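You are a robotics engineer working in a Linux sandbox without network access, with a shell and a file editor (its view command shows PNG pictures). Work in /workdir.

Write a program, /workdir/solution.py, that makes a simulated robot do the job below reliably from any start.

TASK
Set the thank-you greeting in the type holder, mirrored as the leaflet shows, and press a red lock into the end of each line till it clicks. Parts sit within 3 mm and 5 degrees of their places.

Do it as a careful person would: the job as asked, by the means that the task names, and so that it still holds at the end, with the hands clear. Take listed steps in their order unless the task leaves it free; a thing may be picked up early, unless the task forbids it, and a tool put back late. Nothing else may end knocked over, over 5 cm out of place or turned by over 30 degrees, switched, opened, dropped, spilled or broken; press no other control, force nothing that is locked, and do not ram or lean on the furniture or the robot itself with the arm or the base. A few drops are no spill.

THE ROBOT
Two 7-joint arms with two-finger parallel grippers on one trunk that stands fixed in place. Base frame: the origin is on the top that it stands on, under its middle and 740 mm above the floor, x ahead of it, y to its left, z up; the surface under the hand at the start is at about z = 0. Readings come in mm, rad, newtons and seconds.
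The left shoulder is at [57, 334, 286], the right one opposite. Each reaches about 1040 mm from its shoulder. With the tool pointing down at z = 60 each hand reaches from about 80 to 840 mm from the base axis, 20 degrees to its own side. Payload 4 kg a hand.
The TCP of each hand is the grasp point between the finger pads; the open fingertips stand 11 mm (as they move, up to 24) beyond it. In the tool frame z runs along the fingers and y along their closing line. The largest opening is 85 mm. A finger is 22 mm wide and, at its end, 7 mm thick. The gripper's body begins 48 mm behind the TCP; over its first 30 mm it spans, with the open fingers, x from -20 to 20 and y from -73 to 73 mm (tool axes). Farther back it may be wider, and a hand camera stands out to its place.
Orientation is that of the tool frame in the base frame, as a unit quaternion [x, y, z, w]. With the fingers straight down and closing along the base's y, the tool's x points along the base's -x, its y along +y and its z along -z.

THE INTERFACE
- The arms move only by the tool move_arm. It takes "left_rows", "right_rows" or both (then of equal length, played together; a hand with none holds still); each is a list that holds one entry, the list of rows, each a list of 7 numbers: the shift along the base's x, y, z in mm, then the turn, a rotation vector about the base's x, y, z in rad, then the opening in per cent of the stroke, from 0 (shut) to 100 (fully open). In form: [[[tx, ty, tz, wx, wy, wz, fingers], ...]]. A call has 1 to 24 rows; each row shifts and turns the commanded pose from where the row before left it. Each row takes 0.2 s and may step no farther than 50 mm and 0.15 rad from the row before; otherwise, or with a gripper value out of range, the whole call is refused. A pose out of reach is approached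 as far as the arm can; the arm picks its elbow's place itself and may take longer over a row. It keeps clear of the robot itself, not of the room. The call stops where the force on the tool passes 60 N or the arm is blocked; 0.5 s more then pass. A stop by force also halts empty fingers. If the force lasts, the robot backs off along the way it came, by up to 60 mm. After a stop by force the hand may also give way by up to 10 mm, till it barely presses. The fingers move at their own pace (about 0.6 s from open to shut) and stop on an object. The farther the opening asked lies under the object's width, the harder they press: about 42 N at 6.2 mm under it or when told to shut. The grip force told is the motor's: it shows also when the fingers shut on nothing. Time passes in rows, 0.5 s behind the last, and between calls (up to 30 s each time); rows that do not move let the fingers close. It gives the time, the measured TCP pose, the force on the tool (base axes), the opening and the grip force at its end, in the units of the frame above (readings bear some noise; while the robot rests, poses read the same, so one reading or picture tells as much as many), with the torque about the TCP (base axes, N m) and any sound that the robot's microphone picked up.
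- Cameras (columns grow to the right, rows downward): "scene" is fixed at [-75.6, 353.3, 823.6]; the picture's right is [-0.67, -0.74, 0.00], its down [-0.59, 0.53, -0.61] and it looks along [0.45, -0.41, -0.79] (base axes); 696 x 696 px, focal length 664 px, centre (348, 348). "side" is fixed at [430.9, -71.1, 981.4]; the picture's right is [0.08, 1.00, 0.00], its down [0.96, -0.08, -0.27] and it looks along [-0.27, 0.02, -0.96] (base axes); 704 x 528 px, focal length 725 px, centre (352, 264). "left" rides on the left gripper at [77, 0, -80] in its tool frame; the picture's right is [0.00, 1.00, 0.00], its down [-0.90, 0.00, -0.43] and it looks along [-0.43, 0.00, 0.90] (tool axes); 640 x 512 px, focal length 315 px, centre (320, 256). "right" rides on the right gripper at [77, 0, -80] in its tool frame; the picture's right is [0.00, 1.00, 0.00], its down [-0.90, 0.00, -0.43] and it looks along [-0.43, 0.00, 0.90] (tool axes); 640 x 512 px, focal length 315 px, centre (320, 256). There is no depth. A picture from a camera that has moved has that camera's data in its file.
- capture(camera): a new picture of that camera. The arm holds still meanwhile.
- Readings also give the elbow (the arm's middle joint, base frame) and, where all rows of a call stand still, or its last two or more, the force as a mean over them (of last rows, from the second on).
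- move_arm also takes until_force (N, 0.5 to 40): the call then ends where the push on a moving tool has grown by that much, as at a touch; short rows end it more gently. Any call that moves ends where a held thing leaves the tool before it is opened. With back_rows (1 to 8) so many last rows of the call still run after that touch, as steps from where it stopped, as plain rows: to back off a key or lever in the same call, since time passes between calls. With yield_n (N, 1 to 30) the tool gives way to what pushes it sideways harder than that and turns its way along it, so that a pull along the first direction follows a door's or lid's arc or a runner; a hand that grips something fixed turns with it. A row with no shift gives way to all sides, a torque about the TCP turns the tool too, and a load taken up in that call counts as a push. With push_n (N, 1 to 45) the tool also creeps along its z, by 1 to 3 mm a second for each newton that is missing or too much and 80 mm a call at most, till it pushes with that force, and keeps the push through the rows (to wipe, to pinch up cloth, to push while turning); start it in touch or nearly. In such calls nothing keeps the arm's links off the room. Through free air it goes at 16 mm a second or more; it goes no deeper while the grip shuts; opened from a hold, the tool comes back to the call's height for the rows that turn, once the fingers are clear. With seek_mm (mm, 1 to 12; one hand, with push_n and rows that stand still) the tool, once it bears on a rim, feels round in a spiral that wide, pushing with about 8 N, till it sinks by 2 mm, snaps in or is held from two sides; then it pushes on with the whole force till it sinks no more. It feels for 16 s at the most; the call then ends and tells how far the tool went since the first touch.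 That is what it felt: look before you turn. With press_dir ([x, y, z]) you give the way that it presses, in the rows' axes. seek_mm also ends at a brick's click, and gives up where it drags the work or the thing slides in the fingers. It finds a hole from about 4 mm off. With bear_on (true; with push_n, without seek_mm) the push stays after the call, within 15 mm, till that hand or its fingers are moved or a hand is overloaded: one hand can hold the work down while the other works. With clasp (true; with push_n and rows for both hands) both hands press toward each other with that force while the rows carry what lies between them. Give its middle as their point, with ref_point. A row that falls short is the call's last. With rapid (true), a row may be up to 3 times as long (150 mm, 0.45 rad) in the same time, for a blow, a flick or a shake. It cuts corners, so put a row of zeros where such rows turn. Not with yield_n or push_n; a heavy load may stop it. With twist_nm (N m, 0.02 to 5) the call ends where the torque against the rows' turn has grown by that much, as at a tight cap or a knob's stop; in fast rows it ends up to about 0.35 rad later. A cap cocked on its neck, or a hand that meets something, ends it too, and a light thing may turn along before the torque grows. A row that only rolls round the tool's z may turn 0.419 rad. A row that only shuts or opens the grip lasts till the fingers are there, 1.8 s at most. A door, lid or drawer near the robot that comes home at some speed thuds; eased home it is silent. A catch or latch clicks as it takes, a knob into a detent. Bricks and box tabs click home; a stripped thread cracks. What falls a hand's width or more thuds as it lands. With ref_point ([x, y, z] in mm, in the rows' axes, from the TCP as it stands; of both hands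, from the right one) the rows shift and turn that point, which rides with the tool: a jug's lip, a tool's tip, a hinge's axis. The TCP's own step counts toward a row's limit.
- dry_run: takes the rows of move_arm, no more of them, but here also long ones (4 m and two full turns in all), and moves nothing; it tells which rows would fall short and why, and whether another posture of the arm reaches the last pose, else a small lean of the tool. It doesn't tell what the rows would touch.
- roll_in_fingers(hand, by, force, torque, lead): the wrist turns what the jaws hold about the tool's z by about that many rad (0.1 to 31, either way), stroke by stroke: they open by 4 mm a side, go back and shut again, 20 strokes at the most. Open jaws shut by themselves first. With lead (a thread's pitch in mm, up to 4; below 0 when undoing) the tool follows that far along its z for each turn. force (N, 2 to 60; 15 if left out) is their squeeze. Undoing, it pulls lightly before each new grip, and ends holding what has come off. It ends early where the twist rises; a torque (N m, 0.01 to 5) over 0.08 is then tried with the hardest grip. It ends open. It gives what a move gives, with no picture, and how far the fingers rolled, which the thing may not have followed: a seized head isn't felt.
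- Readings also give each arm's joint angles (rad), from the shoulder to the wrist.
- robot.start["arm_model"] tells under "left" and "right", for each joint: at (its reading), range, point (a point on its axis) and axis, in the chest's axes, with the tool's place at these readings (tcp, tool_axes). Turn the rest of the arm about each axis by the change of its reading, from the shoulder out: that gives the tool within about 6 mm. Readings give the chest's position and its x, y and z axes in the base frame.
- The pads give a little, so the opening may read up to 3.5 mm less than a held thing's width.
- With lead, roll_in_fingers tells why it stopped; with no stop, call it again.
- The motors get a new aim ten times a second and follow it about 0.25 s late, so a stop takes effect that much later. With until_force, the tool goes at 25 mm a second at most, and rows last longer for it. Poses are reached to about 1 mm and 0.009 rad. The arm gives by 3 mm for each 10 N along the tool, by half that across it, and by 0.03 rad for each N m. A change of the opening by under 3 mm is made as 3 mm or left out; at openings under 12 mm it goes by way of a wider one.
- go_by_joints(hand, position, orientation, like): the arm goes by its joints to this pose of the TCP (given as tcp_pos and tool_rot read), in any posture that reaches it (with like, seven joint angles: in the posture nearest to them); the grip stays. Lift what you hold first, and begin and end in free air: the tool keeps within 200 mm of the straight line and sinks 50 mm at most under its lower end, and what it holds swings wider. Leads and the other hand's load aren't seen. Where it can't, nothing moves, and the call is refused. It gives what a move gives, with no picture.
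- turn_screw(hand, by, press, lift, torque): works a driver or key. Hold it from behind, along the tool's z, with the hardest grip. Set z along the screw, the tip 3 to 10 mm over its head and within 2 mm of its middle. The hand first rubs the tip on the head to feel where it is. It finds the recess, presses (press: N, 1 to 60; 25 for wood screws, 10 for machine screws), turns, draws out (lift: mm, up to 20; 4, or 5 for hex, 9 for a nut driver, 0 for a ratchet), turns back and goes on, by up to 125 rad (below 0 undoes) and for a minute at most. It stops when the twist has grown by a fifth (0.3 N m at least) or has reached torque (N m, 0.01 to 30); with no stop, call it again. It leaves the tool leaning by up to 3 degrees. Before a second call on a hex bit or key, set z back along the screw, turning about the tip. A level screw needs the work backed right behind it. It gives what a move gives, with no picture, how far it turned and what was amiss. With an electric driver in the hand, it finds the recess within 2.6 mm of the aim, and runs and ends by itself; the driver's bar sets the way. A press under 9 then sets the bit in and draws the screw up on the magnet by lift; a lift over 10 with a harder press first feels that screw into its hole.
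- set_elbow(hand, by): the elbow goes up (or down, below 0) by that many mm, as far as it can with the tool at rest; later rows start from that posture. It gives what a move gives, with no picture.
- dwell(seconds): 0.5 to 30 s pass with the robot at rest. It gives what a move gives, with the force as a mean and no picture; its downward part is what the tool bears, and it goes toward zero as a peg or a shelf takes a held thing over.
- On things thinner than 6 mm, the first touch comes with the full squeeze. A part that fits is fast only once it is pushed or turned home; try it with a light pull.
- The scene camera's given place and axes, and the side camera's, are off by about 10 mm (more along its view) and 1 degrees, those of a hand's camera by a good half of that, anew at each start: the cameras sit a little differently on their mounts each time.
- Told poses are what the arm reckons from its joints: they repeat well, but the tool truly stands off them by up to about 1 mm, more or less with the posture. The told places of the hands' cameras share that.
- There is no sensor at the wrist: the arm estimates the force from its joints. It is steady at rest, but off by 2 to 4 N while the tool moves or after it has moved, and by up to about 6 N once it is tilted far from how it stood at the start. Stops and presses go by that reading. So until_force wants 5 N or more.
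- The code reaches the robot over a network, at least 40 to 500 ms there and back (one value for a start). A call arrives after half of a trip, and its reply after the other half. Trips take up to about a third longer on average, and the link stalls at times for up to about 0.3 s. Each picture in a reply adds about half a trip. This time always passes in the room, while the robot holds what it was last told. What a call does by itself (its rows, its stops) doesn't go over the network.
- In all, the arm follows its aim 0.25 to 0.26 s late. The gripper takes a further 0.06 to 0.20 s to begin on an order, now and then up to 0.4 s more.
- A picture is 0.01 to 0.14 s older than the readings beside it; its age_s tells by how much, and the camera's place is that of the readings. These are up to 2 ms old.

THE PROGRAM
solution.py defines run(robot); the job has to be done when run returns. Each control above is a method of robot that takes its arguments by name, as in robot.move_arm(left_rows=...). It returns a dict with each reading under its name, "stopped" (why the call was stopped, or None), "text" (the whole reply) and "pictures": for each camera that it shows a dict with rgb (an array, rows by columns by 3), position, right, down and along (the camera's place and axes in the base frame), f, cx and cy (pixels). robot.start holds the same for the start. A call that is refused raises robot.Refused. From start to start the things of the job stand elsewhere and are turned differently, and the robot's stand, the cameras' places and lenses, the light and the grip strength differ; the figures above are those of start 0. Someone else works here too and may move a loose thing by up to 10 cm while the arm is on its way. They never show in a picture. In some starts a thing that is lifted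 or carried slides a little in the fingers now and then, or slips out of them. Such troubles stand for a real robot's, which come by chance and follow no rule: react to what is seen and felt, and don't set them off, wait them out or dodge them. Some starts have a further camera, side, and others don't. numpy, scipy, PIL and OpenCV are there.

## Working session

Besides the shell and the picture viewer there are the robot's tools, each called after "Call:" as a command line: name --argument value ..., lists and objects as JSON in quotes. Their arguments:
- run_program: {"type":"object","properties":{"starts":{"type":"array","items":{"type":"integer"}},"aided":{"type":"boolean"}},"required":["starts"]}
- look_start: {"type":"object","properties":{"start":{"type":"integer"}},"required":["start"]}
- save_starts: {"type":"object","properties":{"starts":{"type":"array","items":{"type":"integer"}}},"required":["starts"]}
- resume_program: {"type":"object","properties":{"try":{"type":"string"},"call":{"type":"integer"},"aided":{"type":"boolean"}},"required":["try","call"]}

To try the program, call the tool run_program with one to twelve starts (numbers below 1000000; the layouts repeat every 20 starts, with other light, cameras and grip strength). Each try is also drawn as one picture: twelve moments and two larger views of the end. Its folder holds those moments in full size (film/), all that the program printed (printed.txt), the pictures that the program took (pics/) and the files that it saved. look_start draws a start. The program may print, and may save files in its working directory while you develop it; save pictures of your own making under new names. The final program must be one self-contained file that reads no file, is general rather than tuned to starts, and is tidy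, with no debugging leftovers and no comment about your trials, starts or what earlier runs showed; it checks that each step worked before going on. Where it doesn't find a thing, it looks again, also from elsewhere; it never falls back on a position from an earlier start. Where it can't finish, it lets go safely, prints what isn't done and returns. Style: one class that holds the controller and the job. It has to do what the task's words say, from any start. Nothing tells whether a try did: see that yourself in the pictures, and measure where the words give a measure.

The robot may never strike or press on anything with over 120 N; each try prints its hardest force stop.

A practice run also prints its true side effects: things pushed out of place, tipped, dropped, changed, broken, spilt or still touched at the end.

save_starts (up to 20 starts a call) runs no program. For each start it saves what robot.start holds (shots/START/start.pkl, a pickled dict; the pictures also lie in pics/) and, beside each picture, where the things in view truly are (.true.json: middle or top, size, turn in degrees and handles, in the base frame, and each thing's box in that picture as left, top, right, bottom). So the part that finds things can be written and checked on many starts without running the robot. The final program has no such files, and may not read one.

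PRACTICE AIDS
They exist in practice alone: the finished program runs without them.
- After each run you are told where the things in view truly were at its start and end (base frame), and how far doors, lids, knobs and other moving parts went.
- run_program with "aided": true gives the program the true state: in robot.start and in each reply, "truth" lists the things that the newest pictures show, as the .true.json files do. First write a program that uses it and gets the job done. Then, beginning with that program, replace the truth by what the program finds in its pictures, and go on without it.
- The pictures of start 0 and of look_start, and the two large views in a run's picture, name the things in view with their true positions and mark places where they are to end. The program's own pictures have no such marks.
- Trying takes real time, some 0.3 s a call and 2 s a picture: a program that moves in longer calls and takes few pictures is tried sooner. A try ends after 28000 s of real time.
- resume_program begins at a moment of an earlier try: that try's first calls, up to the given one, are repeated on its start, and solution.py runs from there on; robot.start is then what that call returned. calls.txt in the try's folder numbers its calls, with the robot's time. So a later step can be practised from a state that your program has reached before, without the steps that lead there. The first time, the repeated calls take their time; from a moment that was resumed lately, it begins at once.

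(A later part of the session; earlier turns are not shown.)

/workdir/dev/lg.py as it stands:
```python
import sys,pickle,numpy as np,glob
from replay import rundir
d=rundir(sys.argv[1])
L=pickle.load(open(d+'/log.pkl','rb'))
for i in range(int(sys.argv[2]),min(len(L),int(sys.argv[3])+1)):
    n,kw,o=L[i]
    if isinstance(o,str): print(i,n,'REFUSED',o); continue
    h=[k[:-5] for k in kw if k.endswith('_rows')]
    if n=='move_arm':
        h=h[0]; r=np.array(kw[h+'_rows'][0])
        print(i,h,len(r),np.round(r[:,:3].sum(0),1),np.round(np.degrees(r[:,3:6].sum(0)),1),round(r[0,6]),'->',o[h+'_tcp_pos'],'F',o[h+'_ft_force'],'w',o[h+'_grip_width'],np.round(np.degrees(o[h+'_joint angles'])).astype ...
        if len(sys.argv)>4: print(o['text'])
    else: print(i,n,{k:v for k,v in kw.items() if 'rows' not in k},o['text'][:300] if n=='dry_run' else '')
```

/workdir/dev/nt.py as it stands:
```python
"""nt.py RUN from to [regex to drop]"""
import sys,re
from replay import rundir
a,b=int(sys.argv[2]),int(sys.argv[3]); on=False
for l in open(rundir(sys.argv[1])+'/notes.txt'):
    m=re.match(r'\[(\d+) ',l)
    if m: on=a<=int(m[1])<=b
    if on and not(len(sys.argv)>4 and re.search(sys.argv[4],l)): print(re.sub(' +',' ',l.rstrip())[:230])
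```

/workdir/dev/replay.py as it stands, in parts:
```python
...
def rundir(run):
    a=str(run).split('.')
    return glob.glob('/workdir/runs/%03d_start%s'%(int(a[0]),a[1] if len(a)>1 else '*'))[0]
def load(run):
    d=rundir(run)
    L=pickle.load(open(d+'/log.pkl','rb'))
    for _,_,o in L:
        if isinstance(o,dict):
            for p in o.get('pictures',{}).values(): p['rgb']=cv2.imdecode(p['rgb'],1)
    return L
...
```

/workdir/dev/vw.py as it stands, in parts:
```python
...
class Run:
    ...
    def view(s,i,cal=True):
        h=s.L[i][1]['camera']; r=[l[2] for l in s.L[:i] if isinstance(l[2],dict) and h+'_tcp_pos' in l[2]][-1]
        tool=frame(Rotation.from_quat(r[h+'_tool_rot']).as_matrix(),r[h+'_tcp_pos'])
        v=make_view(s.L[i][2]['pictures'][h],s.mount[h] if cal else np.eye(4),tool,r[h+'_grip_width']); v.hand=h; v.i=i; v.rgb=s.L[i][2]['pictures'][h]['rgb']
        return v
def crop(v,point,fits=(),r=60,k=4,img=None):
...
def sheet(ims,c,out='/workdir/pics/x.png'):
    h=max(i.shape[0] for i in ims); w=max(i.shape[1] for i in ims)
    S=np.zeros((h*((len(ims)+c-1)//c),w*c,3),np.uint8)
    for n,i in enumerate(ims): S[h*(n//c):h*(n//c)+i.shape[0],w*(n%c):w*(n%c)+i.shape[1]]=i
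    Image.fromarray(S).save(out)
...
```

```bash
cd /workdir && python3 dev/nt.py 9.2 112 140 ; python3 dev/lg.py 9.2 119 130; python3 dev/nt.py 9.3 150 180;  python3 dev/lg.py 9.3 158 166
```

```text
[113 172s] lower -0.3 xy [0.4 0.1]
[114 174s] lower 0.5 xy [-0.4 0.4] touch
[116 176s] fingers 30.0 30.0 [1.0, -0.4, -1.1]
[118 177s] holder True holder(223.0 -41.9 -0.0 y2.1 t0.0) s0.76 o0.86 l0.00
[118 177s] confirm A (229.9 -1.0 16.5 y2.1 t0.1)
[118 177s] -> A(229.4 -0.7 16.4 y1.8 t0.1) s0.75 o0.75 l0.79 A(233.3 -1.2 23.2 y2.5 t0.0) s0.41 o0.62 l0.74 H [7.9, 40.95, 16.37, 0.0, 0.08, -0.34]
[119 177s] PLAN N right N (242.0 116.8 16.2 y-64.7 t0.0) -> slot pitch 0 cost 13 roll 48 116
[121 180s] confirm N (242.0 116.8 16.2 y-64.7 t0.0)
[121 180s] -> N(242.2 117.7 16.2 y-64.6 t0.0) s0.87 o0.86 l0.93 H
[123 183s] lower 0.7 xy [-0.2 -0.4]
[124 184s] fingers 0 25.9 [0.8, 0.2, 0.6]
[126 187s] STOP stopped in row 6 (right hand): the held thing left the tool; the commanded pose is now the measured one
[126 187s] PRINT Trying again: the N slipped out of the fingers.
[131 195s] holder True holder(223.0 -42.2 -0.0 y2.1 t0.0) s0.82 o0.88 l0.00
[131 195s] last A(229.4 -0.9 16.2 y2.4 t0.0) s0.76 o0.80 l0.94 T(282.1 0.8 16.2 y2.5 t0.0) s0.78 o0.76 l0.96
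[131 195s] survey right
 heart(294.3 81.4 16.2 y25.3 t0.0) s0.85 o0.84 l0.94
 U(339.4 98.6 16.3 y-93.9 t0.0) s0.81 o0.81 l0.90
 lock(164.2 79.9 6.9 y26.0 t90.0) s0.79 o0.83 l1.00
[131 195s] inspect ['T', 'H', 'A'] min 9
[134 198s] survey right
 heart(293.9 81.5 16.3 y25.4 t0.0) s0.85 o0.84 l0.96
 U(339.0 98.8 16.3 y-94.2 t0.0) s0.89 o0.88 l0.92
 O(336.8 160.9 16.3 y90.1 t0.0) s0.87 o0.88 l0.90
 border(232.7 -247.0 16.3 y95.1 t0.1) s0.84 o0.86 l0.90
[137 201s] survey right
 heart(294.1 81.8 16.3 y25.3 t0.0) s0.83 o0.84 l0.96
 border(232.7 -246.9 16.3 y95.0 t0.0) s0.83 o0.87 l0.91
 U(339.1 99.0 16.3 y-93.7 t0.0) s0.84 o0.84 l0.92
 O(337.0 161.1 16.3 y90.2 t0.0) s0.86 o0.85 l0.89
 lock(163.9 80.3 7.0 y25.7 t90.0) s0.84 o0.84 l1.00
[140 204s] survey right
 U(339.2 98.2 16.3 y-93.5 t0.0) s0.87 o0.87 l0.96
 O(337.0 160.4 16.3 y89.9 t0.0) s0.81 o0.84 l0.96
 heart(294.0 81.0 16.3 y25.6 t0.0) s0.84 o0.76 l0.97
 K(223.5 162.4 16.2 y80.2 t0.0) s0.76 o0.76 l0.95
 lock(224.8 202.8 12.9 y83.6 t90.0) s0.89 o0.84 l1.00
119 dry_run {} every row is in reach
120 right 9 [ 11.9 118.4  -1.7] [ -0.1  -0.1 -66.9] 38 -> [241.9, 117.7, 78.6] F [1.7, -0.6, 1.0] w 32.7 [88, 42, 32, 98, -28, 49, -109] [77.1, -47.9, 598.0] 
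121 capture {'camera': 'right'} 
122 right 1 [ -0.1   0.9 -10.5] [ 0.2 -0.   0.2] 38 -> [241.7, 119.1, 68.1] F [1.0, -0.4, 0.0] w 32.7 [87, 43, 31, 98, -28, 47, -108] [79.0, -41.9, 592.1] 
123 right 6 [  0.1  -0.5 -26. ] [ 0.1 -0.1  0. ] 38 -> [241.6, 118.2, 42.8] F [0.9, -0.3, 1.3] w 32.7 [86, 45, 30, 99, -30, 44, -107] [85.0, -29.8, 580.1] 
124 right 1 [0. 0. 0.] [0. 0. 0.] 0 -> [241.5, 118.2, 43.1] F [0.8, 0.2, 0.6] w 25.9 [87, 45, 30, 99, -30, 43, -107] [83.1, -31.1, 581.1] 
125 right 2 [ 0.3  0.4 36. ] [-0.2  0.4  0. ] 0 -> [241.7, 118.6, 78.5] F [1.8, -0.3, -0.9] w 25.9 [87, 41, 31, 98, -28, 48, -108] [79.8, -49.0, 599.0] 
126 right 9 [ -42.1 -120.3    1.7] [-0.1 -0.3 66.8] 0 -> [215.0, 42.1, 79.8] F [0.5, -0.2, 0.4] w 0.0 [81, 32, 19, 114, -17, 37, -72] [101.0, -108.1, 641.0] stopped in row 6 (right hand): the held thing left the tool; the comma
127 right 1 [0.  0.  5.2] [0. 0. 0.] 0 -> [214.7, 41.7, 85.6] F [0.8, -0.8, 0.0] w 0.0 [81, 31, 20, 113, -17, 38, -72] [99.8, -111.9, 643.8] 
128 dry_run {} every row is in reach
129 right 24 [ 57.3 -74.3   7.7] [  7.2  -3.  179.3] 0 -> [272.8, -32.2, 92.3] F [2.7, 0.4, 0.0] w 0.0 [13, 38, -46, 115, 23, 42, 87] [312.1, -277.1, 618.8] 
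130 right 3 [ 7.2 -9.3  1. ] [ 0.3  1.5 22.4] 0 -> [279.4, -41.7, 93.1] F [-0.1, -0.5, 0.1] w 0.0 [11, 43, -52, 110, 28, 52, 105] [341.9, -284.0, 595.0] 
[151 248s] fingers 30.0 29.5 [2.1, 0.9, 0.0]
[153 249s] holder True holder(154.0 -115.4 1.0 y172.4 t0.1) s0.78 o0.79 l0.00
[153 249s] confirm K (193.1 -162.0 17.3 y172.6 t0.5)
[153 249s] -> K(193.6 -162.4 17.3 y172.7 t0.0) s0.92 o0.90 l0.90 K(189.4 -161.2 24.2 y172.0 t0.0) s0.49 o0.56 l0.82 H [-45.38, 41.39, 16.28, -0.12, 0.06, 0.33]
[154 249s] dry: left hand would fall short: row 7 (row 7: the arm would meet the robot's body; short by 19.0 mm and 0.175 rad; another posture of the arm reaches the last pose)
[155 249s] PLAN heart left heart (296.5 34.2 16.3 y42.9 t0.0) -> slot pitch 0 cost 32 roll 275 77
[158 258s] confirm heart (296.5 34.2 16.3 y42.9 t0.0)
[158 258s] -> heart(296.7 32.9 16.4 y43.0 t0.0) s0.79 o0.79 l0.88 H
[160 262s] lower -0.5 xy [-0.4 -0. ]
[161 263s] fingers 0 25.9 [1.7, -0.6, 1.8]
[163 267s] STOP stopped in row 10 (left hand): the held thing left the tool; the commanded pose is now the measured one
[163 267s] PRINT Trying again: the heart slipped out of the fingers.
[167 273s] holder True holder(154.4 -115.4 0.8 y172.4 t0.1) s0.80 o0.81 l0.00
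[167 273s] last K(193.5 -162.7 17.1 y172.8 t0.1) s0.85 o0.83 l0.97 A(140.9 -155.4 17.1 y172.6 t0.0) s0.81 o0.83 l0.95
[167 273s] survey left
 Y(295.2 -264.0 16.4 y85.2 t0.1) s0.62 o0.71 l0.87
 lock(183.3 48.1 16.0 y90.2 t0.1) s0.62 o0.77 l1.00
[167 273s] inspect ['T', 'H', 'A', 'N', 'K'] min 9
[170 276s] survey left
 Y(294.4 -263.9 16.4 y85.5 t0.1) s0.73 o0.79 l0.92
 lock(182.2 51.7 14.1 y93.1 t79.0) s0.67 o0.75 l1.00
[173 280s] survey left
 Y(294.9 -263.6 16.3 y85.6 t0.1) s0.67 o0.76 l0.90
 lock(183.3 48.0 16.0 y90.0 t0.1) s0.69 o0.82 l1.00
[176 283s] survey left
 border(177.9 -321.7 16.8 y-95.9 t0.4) s0.79 o0.85 l0.88
 heart(231.3 -395.3 16.4 y174.1 t0.0) s0.73 o0.79 l0.90
[179 287s] survey left
 border(177.7 -321.6 16.6 y-95.8 t0.2) s0.76 o0.84 l0.92
 Y(294.0 -262.8 16.4 y85.9 t0.1) s0.75 o0.78 l0.97
158 capture {'camera': 'left'} 
159 left 1 [-0.3 -0.5 -9.9] [ 0.2 -0.2 -0.3] 38 -> [295.5, 31.4, 68.6] F [0.6, 1.6, 3.2] w 32.9 [-85, -58, -102, 116, -64, 67, -31] [13.0, -25.0, 507.0] 
160 left 6 [ -0.2   0.1 -26.2] [-0.2  0.2  0.3] 38 -> [294.9, 31.5, 41.9] F [2.2, 0.1, 1.6] w 32.9 [-87, -59, -105, 117, -67, 64, -29] [24.0, -34.1, 494.1] 
161 left 1 [0. 0. 0.] [0. 0. 0.] 0 -> [295.4, 31.6, 42.1] F [1.7, -0.6, 1.8] w 25.9 [-87, -59, -105, 117, -67, 64, -29] [24.0, -34.1, 494.1] 
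162 left 2 [-0.1 -0.1 37.3] [ 0.2 -0.3 -0.2] 0 -> [294.5, 31.6, 79.4] F [2.3, -0.2, 0.7] w 25.9 [-84, -56, -101, 116, -62, 67, -32] [10.2, -20.1, 515.2] 
163 left 24 [-162.2 -115.5    0.6] [ 1.00e-01  0.00e+00 -1.91e+02] 0 -> [228.8, -16.1, 79.2] F [0.3, 0.1, 0.1] w 0.0 [-77, -47, -114, 115, -53, 56, 25] [-24.8, 30.0, 569.1] stopped in row 10 (left hand): the held thing left the tool; the comma
164 left 1 [0.  0.  5.8] [0. 0. 0.] 0 -> [228.6, -15.6, 84.9] F [-0.2, -0.5, -1.1] w 0.0 [-76, -46, -114, 115, -52, 56, 24] [-26.9, 33.0, 571.9] 
165 dry_run {} every row is in reach
166 left 20 [-18.4 -99.8  10.4] [  -9.7    3.2 -145.6] 0 -> [210.0, -116.1, 94.9] F [-0.1, -0.1, 0.3] w 0.0 [-102, -42, -153, 93, -34, 62, 145] [104.2, 48.1, 596.2] 
```

```bash
cd /workdir && cat > dev/t11.py <<'E'
from vw import *
ims=[]
R=Run('9.2')
for i in (121,131,140,143):
    v=R.view(max(c for c in R.caps if c<=i)); ims.append(crop(v,(232,112,20),r=80,k=3))
R=Run('9.3')
for i in (167,170,173,200):
    v=R.view(max(c for c in R.caps if c<=i)); ims.append(crop(v,(221,-22,12),r=80,k=3))
sheet(ims,4)
E
python3 dev/t11.py; python3 dev/lg.py 9.1 340 395 | cut -c1-250 | grep -v dry_run
```

```text
340 left 2 [  2.1  -0.6 -32.8] [-1.3 -1.   0. ] 0 -> [269.8, -142.6, 54.2] F [-0.6, -1.3, 2.4] w 26.0 [-90, -64, -151, 141, -1, -80, -30] [42.0, -50.2, 465.9] 
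341 left 8 [ -0.2  -0.1 -34.1] [-0.4  0.1  0.1] 0 -> [269.7, -142.3, 35.7] F [0.2, -2.0, 4.2] w 26.0 [-90, -68, -151, 140, -2, -82, -32] [41.9, -61.1, 441.2] stopped in row 7 (left hand): the force on the tool changed by as much
342 left 3 [ 0.  -0.  49.3] [0. 0. 0.] 0 -> [269.5, -142.1, 84.9] F [0.5, -2.1, -0.6] w 26.0 [-89, -58, -149, 142, 2, -76, -30] [38.0, -29.1, 506.1] 
344 left 1 [-19.9 -20.6   1.8] [ 0.  -0.2 -0.1] 0 -> [249.3, -163.1, 86.1] F [1.0, -0.5, 1.0] w 26.0 [-84, -57, -150, 140, -3, -69, -29] [6.1, -19.9, 514.0] 
345 capture {'camera': 'left'} 
346 left 2 [  0.4   0.3 -32.8] [ 0.8  0.4 -0.1] 0 -> [249.9, -162.7, 53.6] F [0.6, -1.1, 2.7] w 26.0 [-85, -62, -152, 138, -5, -73, -30] [12.1, -42.0, 478.1] 
347 left 8 [ -0.2  -0.1 -34.3] [ 0.3 -0.1 -0.1] 0 -> [250.7, -163.1, 28.4] F [-1.1, -2.0, 3.1] w 26.0 [-85, -67, -152, 137, -7, -75, -32] [7.1, -57.0, 444.1] stopped in row 8 (left hand): the force on the tool changed by as much
348 left 1 [0. 0. 0.] [0. 0. 0.] 38 -> [250.0, -162.4, 28.3] F [-1.8, -2.3, 2.6] w 31.9 [-85, -67, -152, 137, -6, -75, -32] [8.0, -55.0, 447.1] 
349 left 3 [ 0.   0.  58.2] [0. 0. 0.] 38 -> [250.5, -161.9, 86.7] F [0.0, -2.8, -0.1] w 31.5 [-84, -56, -149, 140, -2, -67, -30] [6.1, -15.9, 520.0] 
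351 left 21 [ 40.7 159.7   7.9] [  33.8  -19.4 -120.1] 38 -> [290.0, -3.3, 95.3] F [-0.6, -0.8, -1.0] w 31.5 [-106, -42, -135, 102, 140, -65, -10] [124.9, 51.0, 594.0] 
352 capture {'camera': 'left'} 
355 left 21 [-110.4   16.7   -1.4] [ 1.000e-01 -1.000e-01  1.652e+02] 38 -> [178.8, 13.8, 93.6] F [0.4, -0.7, 0.2] w 31.9 [-50, -50, -97, 129, 118, -48, -175] [-160.1, 85.9, 548.9] 
356 capture {'camera': 'left'} 
360 left 2 [ 0.   0.  26.4] [0. 0. 0.] 38 -> [178.8, 13.4, 110.8] F [0.4, 1.7, -1.9] w 31.5 [-48, -51, -92, 128, 120, -53, -175] [-170.9, 90.1, 543.0] 
361 left 15 [311.2 386.6 409.2] [ -1.  -26.2  25.1] 38 -> [489.9, 401.5, 520.9] F [0.1, 0.3, -0.4] w 31.5 [-89, -19, -49, 88, 147, -69, -152] [48.9, 187.0, 682.0] 
363 right 22 [-225.2  213.4 -439.5] [-26.5  18.3 130.2] 38 -> [264.4, -185.7, 80.0] F [0.1, 1.1, 0.8] w 32.8 [172, -28, 128, 141, 49, 30, 35] [251.1, -342.1, 661.2] 
364 capture {'camera': 'right'} 
365 right 1 [  1.4  -0.7 -12.4] [0.1 0.4 0.1] 38 -> [266.3, -187.1, 67.3] F [0.0, 0.4, 1.0] w 32.8 [173, -30, 131, 142, 54, 28, 31] [268.1, -338.9, 652.1] 
366 right 6 [ -0.5   0.7 -25.7] [-0.1 -0.  -0.2] 38 -> [265.1, -186.3, 41.6] F [0.4, 2.1, 0.2] w 32.8 [175, -37, 131, 143, 71, 29, 14] [311.1, -335.0, 624.0] 
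367 right 1 [0. 0. 0.] [0. 0. 0.] 0 -> [265.5, -186.1, 41.7] F [0.5, 2.6, 0.4] w 26.0 [175, -37, 131, 143, 71, 29, 14] [311.0, -336.2, 624.1] 
368 right 2 [ 0.3 -0.3 36.9] [-0.   0.1 -0.2] 0 -> [265.6, -186.8, 79.1] F [-1.9, 0.3, -0.3] w 26.0 [165, -34, 116, 142, 58, 37, 24] [285.8, -376.8, 638.0] 
369 right 8 [ 38.7 188.4  -0.9] [ 0.1  0.2 61.8] 0 -> [288.6, -82.0, 78.6] F [-1.7, 2.2, 0.1] w 26.0 [175, -62, 95, 127, 69, 69, 37] [426.7, -347.0, 491.9] 
370 right 1 [0.  0.  6.4] [0. 0. 0.] 0 -> [288.3, -82.3, 85.4] F [-0.8, 1.6, 1.3] w 26.0 [175, -61, 94, 127, 68, 70, 38] [424.0, -349.8, 496.0] 
372 right 3 [-23.5 -81.2  -6.7] [-0.5  0.  -4.5] 0 -> [265.6, -164.0, 78.6] F [1.2, 2.9, 0.9] w 26.0 [164, -59, 91, 139, 69, 66, 32] [406.0, -418.0, 509.1] 
373 capture {'camera': 'right'} 
374 right 1 [ -0.2   0.1 -10.7] [ 1.1  1.3 -0.4] 0 -> [264.4, -163.8, 67.7] F [0.0, 3.4, 0.3] w 26.0 [163, -61, 93, 140, 71, 65, 32] [412.0, -423.2, 497.2] 
375 right 8 [  1.   -0.1 -33.8] [0.1 0.2 0.2] 0 -> [266.3, -163.5, 41.6] F [-0.6, 0.7, 1.8] w 26.0 [165, -64, 98, 140, 77, 64, 29] [426.0, -416.0, 474.3] stopped in row 8 (right hand): the force on the tool changed by as muc
376 right 1 [0. 0. 0.] [0. 0. 0.] 38 -> [266.3, -163.5, 41.5] F [-0.8, 0.8, 0.8] w 31.9 [165, -64, 98, 140, 77, 64, 29] [426.0, -416.0, 474.3] 
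377 right 2 [ 0.   0.  37.7] [0. 0. 0.] 38 -> [265.9, -163.9, 80.1] F [-0.7, 3.6, -0.4] w 31.9 [162, -59, 90, 139, 68, 66, 34] [404.9, -431.9, 504.9] 
382 right 4 [ 16.8 135.6  13.6] [ 5.7 10.   0.1] 38 -> [282.6, -27.8, 92.7] F [-0.8, 2.3, -1.3] w 31.5 [175, -67, 93, 117, 61, 68, 44] [444.9, -354.9, 453.9] 
383 capture {'camera': 'right'} 
391 right 2 [ 0.   0.  27.3] [0. 0. 0.] 38 -> [283.0, -28.1, 120.8] F [0.9, 1.7, -0.1] w 31.5 [174, -65, 89, 115, 57, 70, 46] [436.8, -361.0, 471.1] 
392 right 24 [ 207.  -371.9  399.2] [  17.7   -6.4 -160. ] 38 -> [357.5, -162.2, 267.4] F [-1.3, 2.2, -0.1] w 31.5 [127, -52, 67, 117, 39, 68, 21] [267.1, -585.0, 549.9] stopped in row 11 (right hand): the arm was blocked (upper arm on someTraceback (most recent call last):
  File "/workdir/dev/t11.py", line 1, in <module>
    from vw import *
  File "/workdir/dev/vw.py", line 6, in <module>
    exec(compile(''.join(open('/workdir/dev/'+f).read() for f in('p1.py','p2.py')),'/workdir/solution.py','exec'),G)
    ~~~~^^^^^^^^^^^^^^^^^^^^^^^^^^^^^^^^^^^^^^^^^^^^^^^^^^^^^^^^^^^^^^^^^^^^^^^^^^^^^^^^^^^^^^^^^^^^^^^^^^^^^^^^^^^^
  File "/workdir/solution.py", line 13, in <module>
    from scipy.optimize import least_squares
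    from ._optimize import *
    from scipy.linalg import cholesky, issymmetric, LinAlgError
    from ._cythonized_array_utils import *
  File "scipy/linalg/_cythonized_array_utils.pyx", line 11, in init scipy.linalg._cythonized_array_utils
    from scipy._lib._array_api import (Array, array_namespace, is_lazy_array,
                                       is_numpy, is_marray, xp_result_device,
                                       xp_size, xp_result_type)
    from scipy._lib.array_api_compat import (
    ...<11 lines>...
    )
    from numpy import *  # noqa: F403  # pyright: ignore[reportWildcardImportFromLibrary]
    ^^^^^^^^^^^^^^^^^^^
  File "<frozen importlib._bootstrap>", line 1418, in _handle_fromlist
  File "<frozen importlib._bootstrap>", line 1420, in _handle_fromlist
    import numpy.f2py as f2py
    from . import diagnose, f2py2e
    from . import (
    ...<8 lines>...
    )
    from .crackfortran import markoutercomma
    from pathlib import Path
    from ._local import *
    import ntpath
  File "<frozen importlib._bootstrap>", line 1360, in _find_and_load
  File "<frozen importlib._bootstrap>", line 1331, in _find_and_load_unlocked
  File "<frozen importlib._bootstrap>", line 935, in _load_unlocked
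  File "<frozen importlib._bootstrap>", line 1176, in exec_module
  File "<frozen ntpath>", line 172, in <module>
  File "/workdir/dev/nt.py", line 4, in <module>
    a,b=int(sys.argv[2]),int(sys.argv[3]); on=False
            ~~~~~~~~^^^
IndexError: list index out of range
```

View /workdir/pics/x.png

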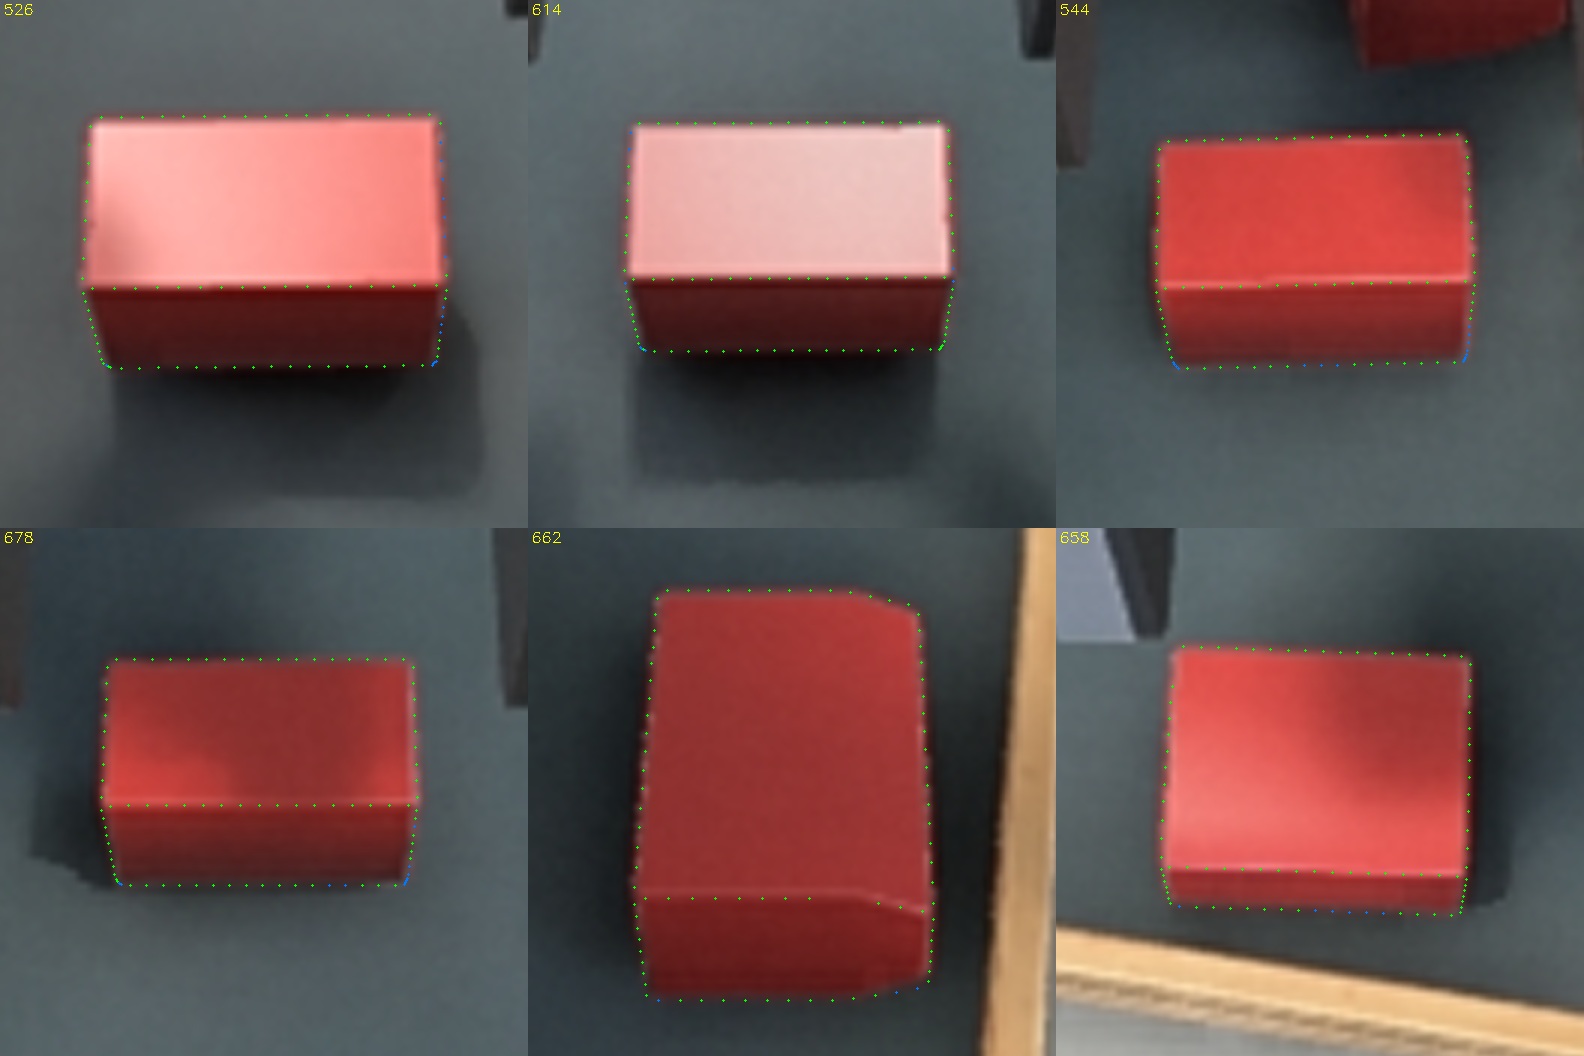

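View /workdir/runs/009_start1/film.png

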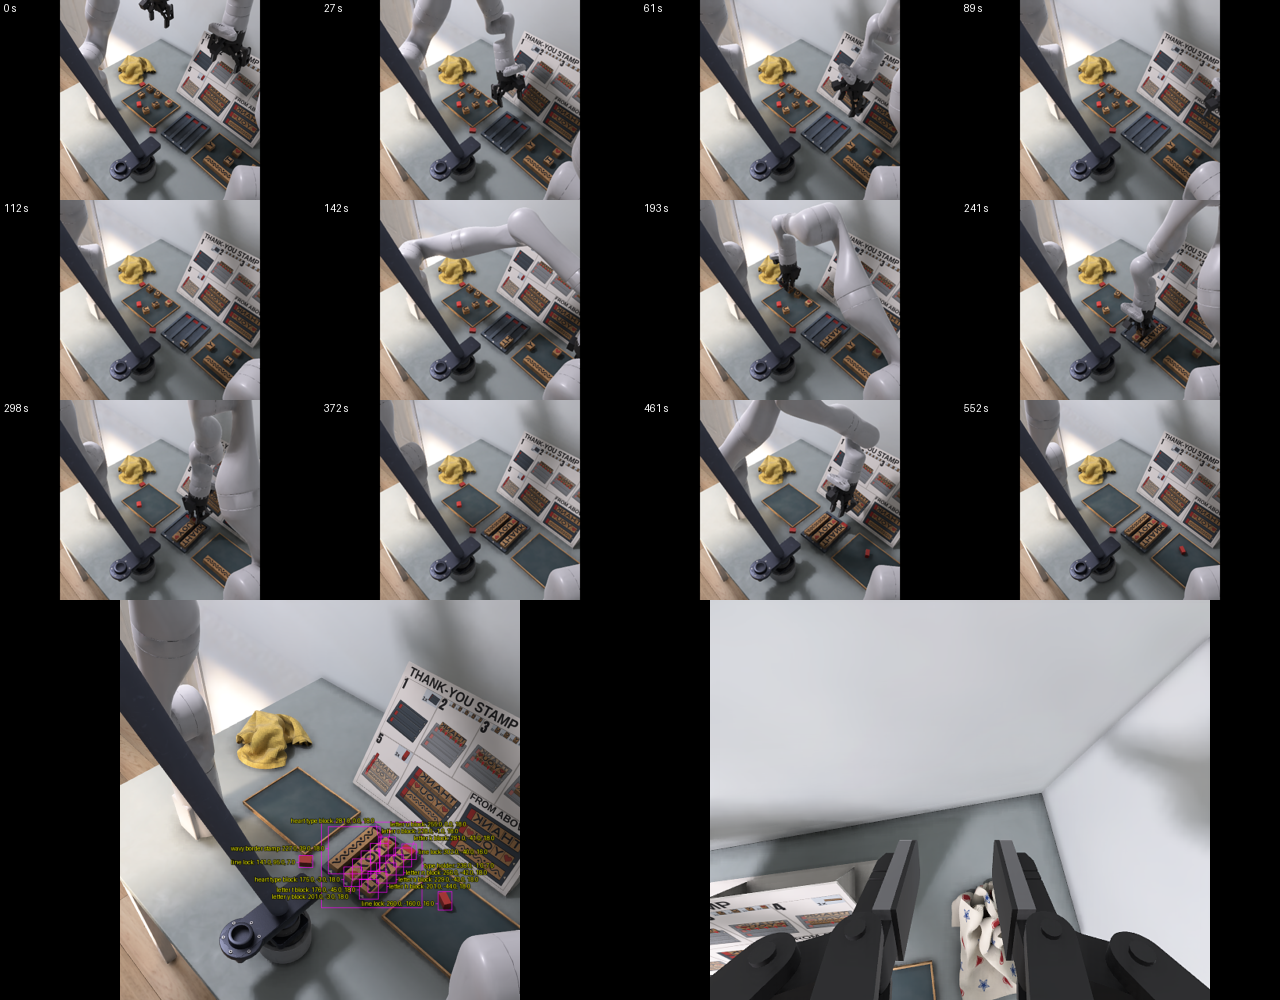

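```bash
cd /workdir && mv dev/nt.py dev/notes.py && rm -rf dev/__pycache__ && python3 dev/t11.py; cat > dev/post.py <<'E'
import sys,pickle,numpy as np
from replay import rundir
for run in sys.argv[1:]:
    L=pickle.load(open(rundir(run)+'/log.pkl','rb'))
    for h in('left','right'):
        R=[(i,np.degrees(o[h+'_joint angles']),o[h+'_elbow'],o[h+'_tcp_pos']) for i,(n,k,o) in enumerate(L) if isinstance(o,dict) and h+'_elbow' in o]
        J=np.array([r[1] for r in R]); E=np.array([r[2] for r in R])
        print(run,h,'Jmin',J.min(0).astype(int),'Jmax',J.max(0).astype(int),'E',E.min(0).astype(int),E.max(0).astype(int))
        fl=abs(J[:,2])>90
        for k in np.flatnonzero(fl[1:]!=fl[:-1])[:4]: print('      flip',R[k+1][0],J[k].astype(int),R[k][3],'->',J[k+1].astype(int),R[k+1][3])
E
python3 dev/post.py 8 9.1 9.2 9.3 9.4; python3 -c "
import pickle
st=pickle.load(open('shots/1/start.pkl','rb'))
import pprint; pprint.pprint(st['arm_model']['left'],width=200)"
```

```text
8 left Jmin [-146  -79 -154   33  -98   24 -132] Jmax [102  46  27 135  54  94 155] E [-24 -84 358] [330 506 699]
      flip 24 [-41  38 -84 117  27  67 102] [304.7, 218.6, 194.0] -> [-146   12 -141   90    5   60    2] [481.3, 394.6, 507.0]
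      flip 541 [ -87  -40 -116  110  -43   57   73] [289.9, 8.5, 119.6] -> [-87 -18 -48  87 -32  68  27] [490.4, 399.7, 520.9]
8 right Jmin [-108  -29  -70   63  -50  -83 -125] Jmax [ 90  66  45 143  77  94 147] E [  -6 -446  449] [375  52 705]
9.1 left Jmin [-175  -67 -164   51  -64  -81 -174] Jmax [111  73  90 142 164  91 156] E [-170  -61  410] [451 560 705]
      flip 1 [  59   23   85  102  -23   76 -148] [419.6, 344.5, 284.5] -> [  62   19   90   88  -19   91 -153] [420.1, 344.4, 380.2]
      flip 6 [  62   19   90   88  -19   91 -152] [419.8, 344.2, 379.6] -> [ 87  -3  56 108   6  66 -31] [357.2, 186.3, 307.7]
      flip 103 [ 22  52 -74 107  56  67  60] [228.3, -42.8, 119.8] -> [-106   25 -125   97   19   63    3] [445.1, 324.2, 451.2]
      flip 261 [ -82  -33 -107  141  -56   27   10] [284.5, 164.8, 94.2] -> [-105  -60  -86  131  -50   67  -70] [288.4, 280.9, 93.6]
9.1 right Jmin [ -18  -67  -40   40  -50   11 -113] Jmax [175  66 131 143  77  93 137] E [ -14 -585  453] [444  52 704]
      flip 363 [ 39 -14  33  90  18  62 -16] [489.2, -399.5, 519.6] -> [171 -27 128 141  48  29  35] [264.4, -185.7, 80.0]
      flip 391 [174 -67  92 116  60  68  44] [282.6, -27.8, 92.7] -> [173 -64  89 115  57  70  45] [283.0, -28.1, 120.8]
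      flip 397 [127 -52  67 116  38  67  21] [357.5, -162.2, 267.4] -> [174 -66  93 116  60  67  45] [284.4, -29.7, 92.2]
      flip 407 [173 -64  90 114  56  70  46] [285.0, -29.2, 121.3] -> [126 -51  68 116  37  67  22] [357.7, -163.7, 266.3]
9.2 left Jmin [ -81  -58 -131   60  -29   21 -131] Jmax [108  44  31 125  50  96 143] E [-29 -24 504] [307 406 699]
      flip 192 [-78 -16 -45  88 -26  65  22] [490.7, 399.2, 519.8] -> [ -81  -58 -131   60  -28   69  -60] [229.4, -278.8, 125.4]
      flip 194 [ -81  -58 -131   60  -28   69  -60] [229.4, -278.8, 125.4] -> [-23 -10 -10  89  -4  60   3] [488.8, 398.4, 519.5]
9.2 right Jmin [ -61  -31  -74   39  -30   11 -127] Jmax [123  66  75 142  51  94 145] E [  -7 -544  456] [372   0 705]
9.3 left Jmin [-141  -70 -163   34  -68   15 -139] Jmax [103  69  19 139  70  99 175] E [-155  -61  424] [411 596 700]
      flip 35 [ 103   43    1   91   17   60 -139] [48.3, -119.7, 84.9] -> [-39  51 -97 119  38  74  77] [292.5, 206.1, 190.9]
      flip 195 [ -86  -68 -114   44  -67   81   51] [184.0, -385.9, 123.8] -> [-77 -16 -45  88 -27  65  22] [490.8, 398.4, 521.6]
      flip 252 [-43 -41 -86 138 -35  53 -77] [140.8, 166.0, 122.5] -> [-62 -32 -95 137 -31  40 -55] [224.1, 174.5, 124.6]
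      flip 256 [-62 -32 -95 137 -31  40 -55] [224.1, 174.5, 124.6] -> [-30  -9 -15  88  -6  60   5] [491.8, 400.9, 520.4]
9.3 right Jmin [-157  -56 -159   53  -50   19 -152] Jmax [103  74  35 141  58  99 140] E [-254 -533  407] [389   3 706]
      flip 2 [-47  39 -89  94  40  86 134] [448.3, -307.7, 285.7] -> [-46  35 -92  80  35  99 140] [448.0, -307.3, 380.4]
      flip 3 [-46  35 -92  80  35  99 140] [448.0, -307.3, 380.4] -> [-93  -3 -63  82 -29  78  53] [481.8, -385.2, 495.7]
      flip 60 [-40  38 -84 117  28  67 101] [302.8, -217.9, 194.3] -> [-147   12 -142   90    6   60    1] [482.5, -393.2, 506.7]
      flip 207 [-112  -56 -150   54  -35   84  139] [320.7, 214.2, 123.9] -> [-40 -48 -83 135 -50  52 -19] [162.3, -88.2, 124.6]
9.4 left Jmin [-144  -67 -157   41  -72   17 -142] Jmax [105  52  13 143  63 107 148] E [-57 -61 442] [346 528 699]
      flip 22 [-41  37 -86 123  26  56  76] [278.9, 184.2, 181.6] -> [-41  43 -90 117  33  71  95] [303.4, 220.5, 193.9]
      flip 125 [-85 -49 -94 136 -61  59  13] [249.5, 149.0, 80.4] -> [-103  -57  -85  138  -64   69  -32] [287.5, 223.1, 80.2]
      flip 128 [-103  -58  -87  139  -66   68  -30] [285.7, 223.2, 68.4] -> [-106  -61  -92  140  -72   67  -26] [286.8, 222.3, 42.1]
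      flip 130 [-106  -61  -92  140  -72   67  -26] [286.7, 222.4, 42.0] -> [-103  -57  -85  138  -64   68  -32] [286.4, 223.0, 79.6]
9.4 right Jmin [ -64  -22  -77   66  -24   23 -145] Jmax [102  62  46 137  44  96 143] E [ -15 -481  483] [290  -8 706]
{'at': [1.03411, 0.40509, 1.49418, 1.79525, -0.41591, 1.3343, -2.58448],
 'axis': [[0.0, 0.0, -1.0], [0.8594, 0.5113, 0.0], [0.2015, -0.3386, 0.9191], [-0.4028, 0.8267, 0.3929], [0.8256, 0.5135, -0.234], [-0.5281, 0.8492, 0.0001], [0.0002, 0.0003, -1.0]],
 'point': [[60.0, 330.0, -128.3], [64.6, 332.7, 0.0], [112.5, 264.8, 193.4], [157.4, 188.3, 384.2], [332.1, 290.0, 333.0], [419.6, 344.3, 308.2], [419.8, 344.2, 140.7]],
 'range': [[-3.05433, 3.05433], [-2.19911, 2.19911], [-3.05433, 3.05433], [0.03491, 2.53073], [-3.05433, 3.05433], [-2.04204, 2.04204], [-3.05433, 3.05433]],
 'slides': [False, False, False, False, False, False, False],
 'tcp': [419.8, 344.2, -1.3],
 'tool_axes': [[-1.0, 0.0006, -0.0002], [0.0006, 1.0, 0.0003], [0.0002, 0.0003, -1.0]]}
```

View /workdir/pics/x.png

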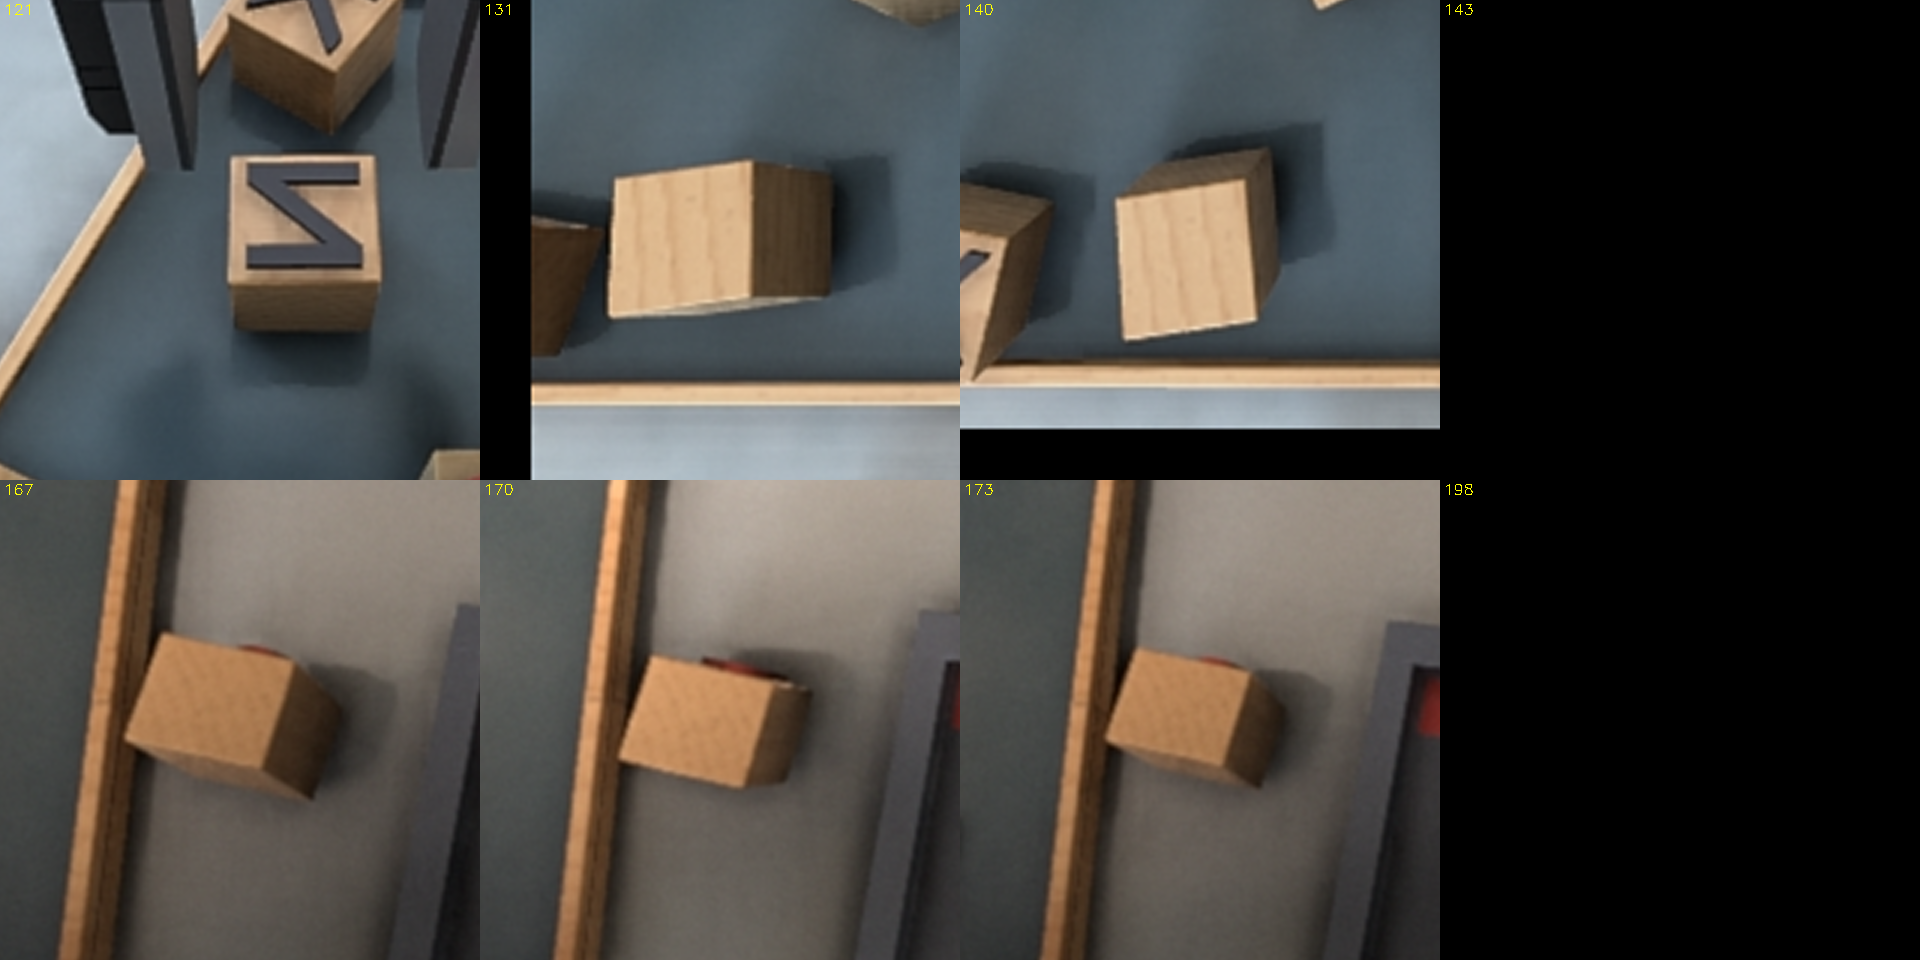

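```bash
cd /workdir && grep -n "PLAN lock" runs/009_start4/notes.txt | cut -c1-170 | head -8; python3 dev/notes.py 9.4 330 400 'holder True|fingers' | head -40; grep -h "held" runs/009_start*/notes.txt | awk '{gsub(/[\[\],]/,""); n=NF; if (($(n-5)^2+$(n-3)^2)>3 || $(n-1)^2>9 || ($(n-5)==0 && $(n-3)==0)) print}' | cut -c1-150 | head -20
```

```text
176:[261 346s] PLAN lock left lock (183.4 97.5 16.1 y89.6 t0.0) -> slot pitch 0 cost 14 roll 152 93
191:[288 378s] PLAN lock left lock (183.1 160.0 16.1 y89.4 t0.0) -> slot pitch -12 cost 54 roll 153 102
209:[321 417s] PLAN lock right lock (181.6 201.2 13.0 y-51.9 t90.0) -> (200.0 204.6 13.0 y-60.0 t90.0) pitch 0 cost 0 roll 51 45
217:[334 436s] PLAN lock right lock (200.5 205.3 11.3 y-59.9 t89.8) -> (200.0 204.6 13.0 y-60.0 t90.0) pitch 0 cost 0 roll 45 45
225:[347 449s] PLAN lock right lock (201.1 204.8 11.5 y-59.9 t89.7) -> (200.0 204.6 13.0 y-60.0 t90.0) pitch 0 cost 0 roll 45 45
233:[360 462s] PLAN lock right lock (199.6 204.7 11.7 y-60.1 t90.3) -> (200.0 204.6 13.0 y-60.0 t90.0) pitch 0 cost 0 roll 45 45
241:[373 475s] PLAN lock right lock (199.5 205.3 11.5 y-60.0 t90.0) -> (200.0 204.6 13.0 y-60.0 t90.0) pitch 0 cost 0 roll 45 45
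249:[386 488s] PLAN lock right lock (199.2 205.9 11.7 y-60.1 t89.9) -> (200.0 204.6 13.0 y-60.0 t90.0) pitch 0 cost 0 roll 45 45
[331 434s] lower -1.7 xy [0.6 0.6] touch
[334 436s] PLAN lock right lock (200.5 205.3 11.3 y-59.9 t89.8) -> (200.0 204.6 13.0 y-60.0 t90.0) pitch 0 cost 0 roll 45 45
[336 437s] confirm lock (200.5 205.3 11.3 y-59.9 t89.8)
[336 437s] -> lock(201.0 204.0 12.9 y-59.5 t90.0) s0.84 o0.85 l0.89 H
[338 440s] lower 0.3 xy [ 0.1 -0.2]
[342 443s] held 1 lock(199.2 205.0 48.5 y-59.9 t90.8) s0.67 o0.79 l1.00 change [-0.72, -0.02, 1.3, 0.01, 0.54, -0.07]
[344 447s] lower -1.5 xy [1. 0.1] touch
[347 449s] PLAN lock right lock (201.1 204.8 11.5 y-59.9 t89.7) -> (200.0 204.6 13.0 y-60.0 t90.0) pitch 0 cost 0 roll 45 45
[349 450s] confirm lock (201.1 204.8 11.5 y-59.9 t89.7)
[349 450s] -> lock(200.8 203.7 12.9 y-59.6 t90.0) s0.81 o0.81 l0.88 H
[351 453s] lower -0.4 xy [-0.5 0.4]
[355 456s] held 1 lock(199.2 205.7 48.6 y-60.2 t89.4) s0.69 o0.81 l1.00 change [-1.5, -0.01, 1.24, -0.03, -0.45, 0.14]
[357 460s] lower -1.3 xy [-0.4 0.3] touch
[360 462s] PLAN lock right lock (199.6 204.7 11.7 y-60.1 t90.3) -> (200.0 204.6 13.0 y-60.0 t90.0) pitch 0 cost 0 roll 45 45
[362 463s] confirm lock (199.6 204.7 11.7 y-60.1 t90.3)
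[362 463s] -> lock(200.3 203.8 12.9 y-60.2 t90.0) s0.87 o0.86 l0.90 H
[364 466s] lower 0.3 xy [-0.5 0.2]
[368 469s] held 1 lock(199.9 204.6 48.5 y-60.1 t90.3) s0.73 o0.85 l1.00 change [-1.03, 0.16, 1.45, 0.01, 0.29, -0.04]
[370 473s] lower -1.5 xy [-0.5 0.7] touch
[373 475s] PLAN lock right lock (199.5 205.3 11.5 y-60.0 t90.0) -> (200.0 204.6 13.0 y-60.0 t90.0) pitch 0 cost 0 roll 45 45
[375 476s] confirm lock (199.5 205.3 11.5 y-60.0 t90.0)
[375 476s] -> lock(200.0 204.4 12.9 y-59.4 t90.0) s0.85 o0.84 l0.90 H
[377 479s] lower -0.5 xy [0.7 0.2]
[381 482s] held 1 lock(199.2 205.5 48.7 y-59.5 t90.2) s0.67 o0.78 l1.00 change [-1.18, -0.08, 1.26, 0.01, 0.13, -0.02]
[383 486s] lower -1.3 xy [-0.7 1.3] touch
[386 488s] PLAN lock right lock (199.2 205.9 11.7 y-60.1 t89.9) -> (200.0 204.6 13.0 y-60.0 t90.0) pitch 0 cost 0 roll 45 45
[388 489s] confirm lock (199.2 205.9 11.7 y-60.1 t89.9)
[388 489s] -> lock(199.4 204.5 12.9 y-59.9 t90.0) s0.86 o0.86 l0.90 H
[390 492s] lower 0.4 xy [ 0. -0.1]
[394 495s] held 1 lock(199.8 206.0 48.5 y-60.0 t88.8) s0.70 o0.82 l1.00 change [-0.81, 0.11, 1.11, -0.04, -0.96, 0.17]
[396 499s] lower -1.2 xy [-0.7 0.5] touch
[399 501s] PLAN lock right lock (199.4 205.0 11.8 y-59.9 t90.3) -> (200.0 204.6 13.0 y-60.0 t90.0) pitch 0 cost 0 roll 45 45
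73 126s   held 19 H(203.8 -43.0 53.5 y-178.1 t1.9) s0.71 o0.74 l0.57 change 0.0 0.0 0.0 0.0 0.0 0.0
54 95s   held 1 T(280.4 1.2 52.4 y2.4 t1.8) s0.81 o0.81 l0.77 change -1.87 0.21 1.21 0.01 1.81 -0.03
111 169s   held 19 A(226.9 -1.2 53.5 y2.7 t0.4) s0.40 o0.69 l0.61 change 0.0 0.0 0.0 0.0 0.0 0.0
265 432s   held 19 heart(96.4 -108.0 62.2 y172.4 t0.8) s0.66 o0.68 l0.00 change 0.0 0.0 0.0 0.0 0.0 0.0
329 430s   held 1 lock(199.8 205.5 48.5 y-60.4 t88.5) s0.65 o0.76 l1.00 change -0.35 0.18 1.84 -0.03 -1.51 0.12
355 456s   held 1 lock(199.2 205.7 48.6 y-60.2 t89.4) s0.69 o0.81 l1.00 change -1.5 -0.01 1.24 -0.03 -0.45 0.14
368 469s   held 1 lock(199.9 204.6 48.5 y-60.1 t90.3) s0.73 o0.85 l1.00 change -1.03 0.16 1.45 0.01 0.29 -0.04
407 508s   held 1 lock(199.2 206.1 48.6 y-59.7 t90.5) s0.69 o0.80 l1.00 change -1.44 0.0 1.3 0.0 0.39 -0.03
420 520s   held 1 lock(199.7 205.3 48.4 y-59.8 t91.0) s0.69 o0.81 l1.00 change -1.52 0.16 1.53 -0.0 0.89 0.03
446 547s   held 1 lock(200.1 205.8 48.4 y-60.3 t86.7) s0.69 o0.80 l1.00 change -0.48 -0.04 1.34 -0.03 -3.05 0.15
511 610s   held 1 lock(199.5 206.4 48.9 y-60.2 t90.3) s0.70 o0.82 l1.00 change -1.58 -0.03 1.31 -0.02 0.19 0.07
550 650s   held 1 lock(199.7 205.3 48.8 y-59.8 t90.7) s0.70 o0.82 l1.00 change -0.89 0.0 1.54 -0.01 0.52 0.05
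563 663s   held 1 lock(199.0 205.9 48.2 y-60.2 t90.0) s0.70 o0.81 l1.00 change -0.93 -0.03 1.48 -0.01 -0.37 0.05
589 689s   held 1 lock(198.4 206.6 48.3 y-60.1 t89.6) s0.72 o0.84 l1.00 change -1.75 -0.13 1.05 -0.03 -0.33 0.09
615 714s   held 1 lock(199.0 205.5 48.3 y-59.8 t90.4) s0.68 o0.80 l1.00 change -1.3 0.33 1.48 0.03 0.15 -0.1
628 727s   held 1 lock(199.9 205.0 48.1 y-59.9 t89.3) s0.66 o0.77 l1.00 change -1.14 0.01 1.35 0.02 -0.63 -0.07
641 739s   held 1 lock(199.9 204.9 48.4 y-60.0 t91.0) s0.66 o0.76 l1.00 change -1.18 0.0 1.45 0.01 0.73 -0.05
709 804s   held 1 lock(199.9 205.3 48.7 y-59.8 t90.3) s0.68 o0.79 l1.00 change -1.55 -0.13 1.14 -0.02 -0.0 0.07
722 817s   held 1 lock(198.9 205.8 48.9 y-59.9 t88.2) s0.66 o0.77 l1.00 change -1.21 -0.09 1.32 -0.02 -1.51 0.1
735 830s   held 1 lock(199.5 205.8 49.2 y-59.7 t89.8) s0.64 o0.75 l1.00 change -1.24 -0.0 1.52 -0.0 -0.13 -0.01
```

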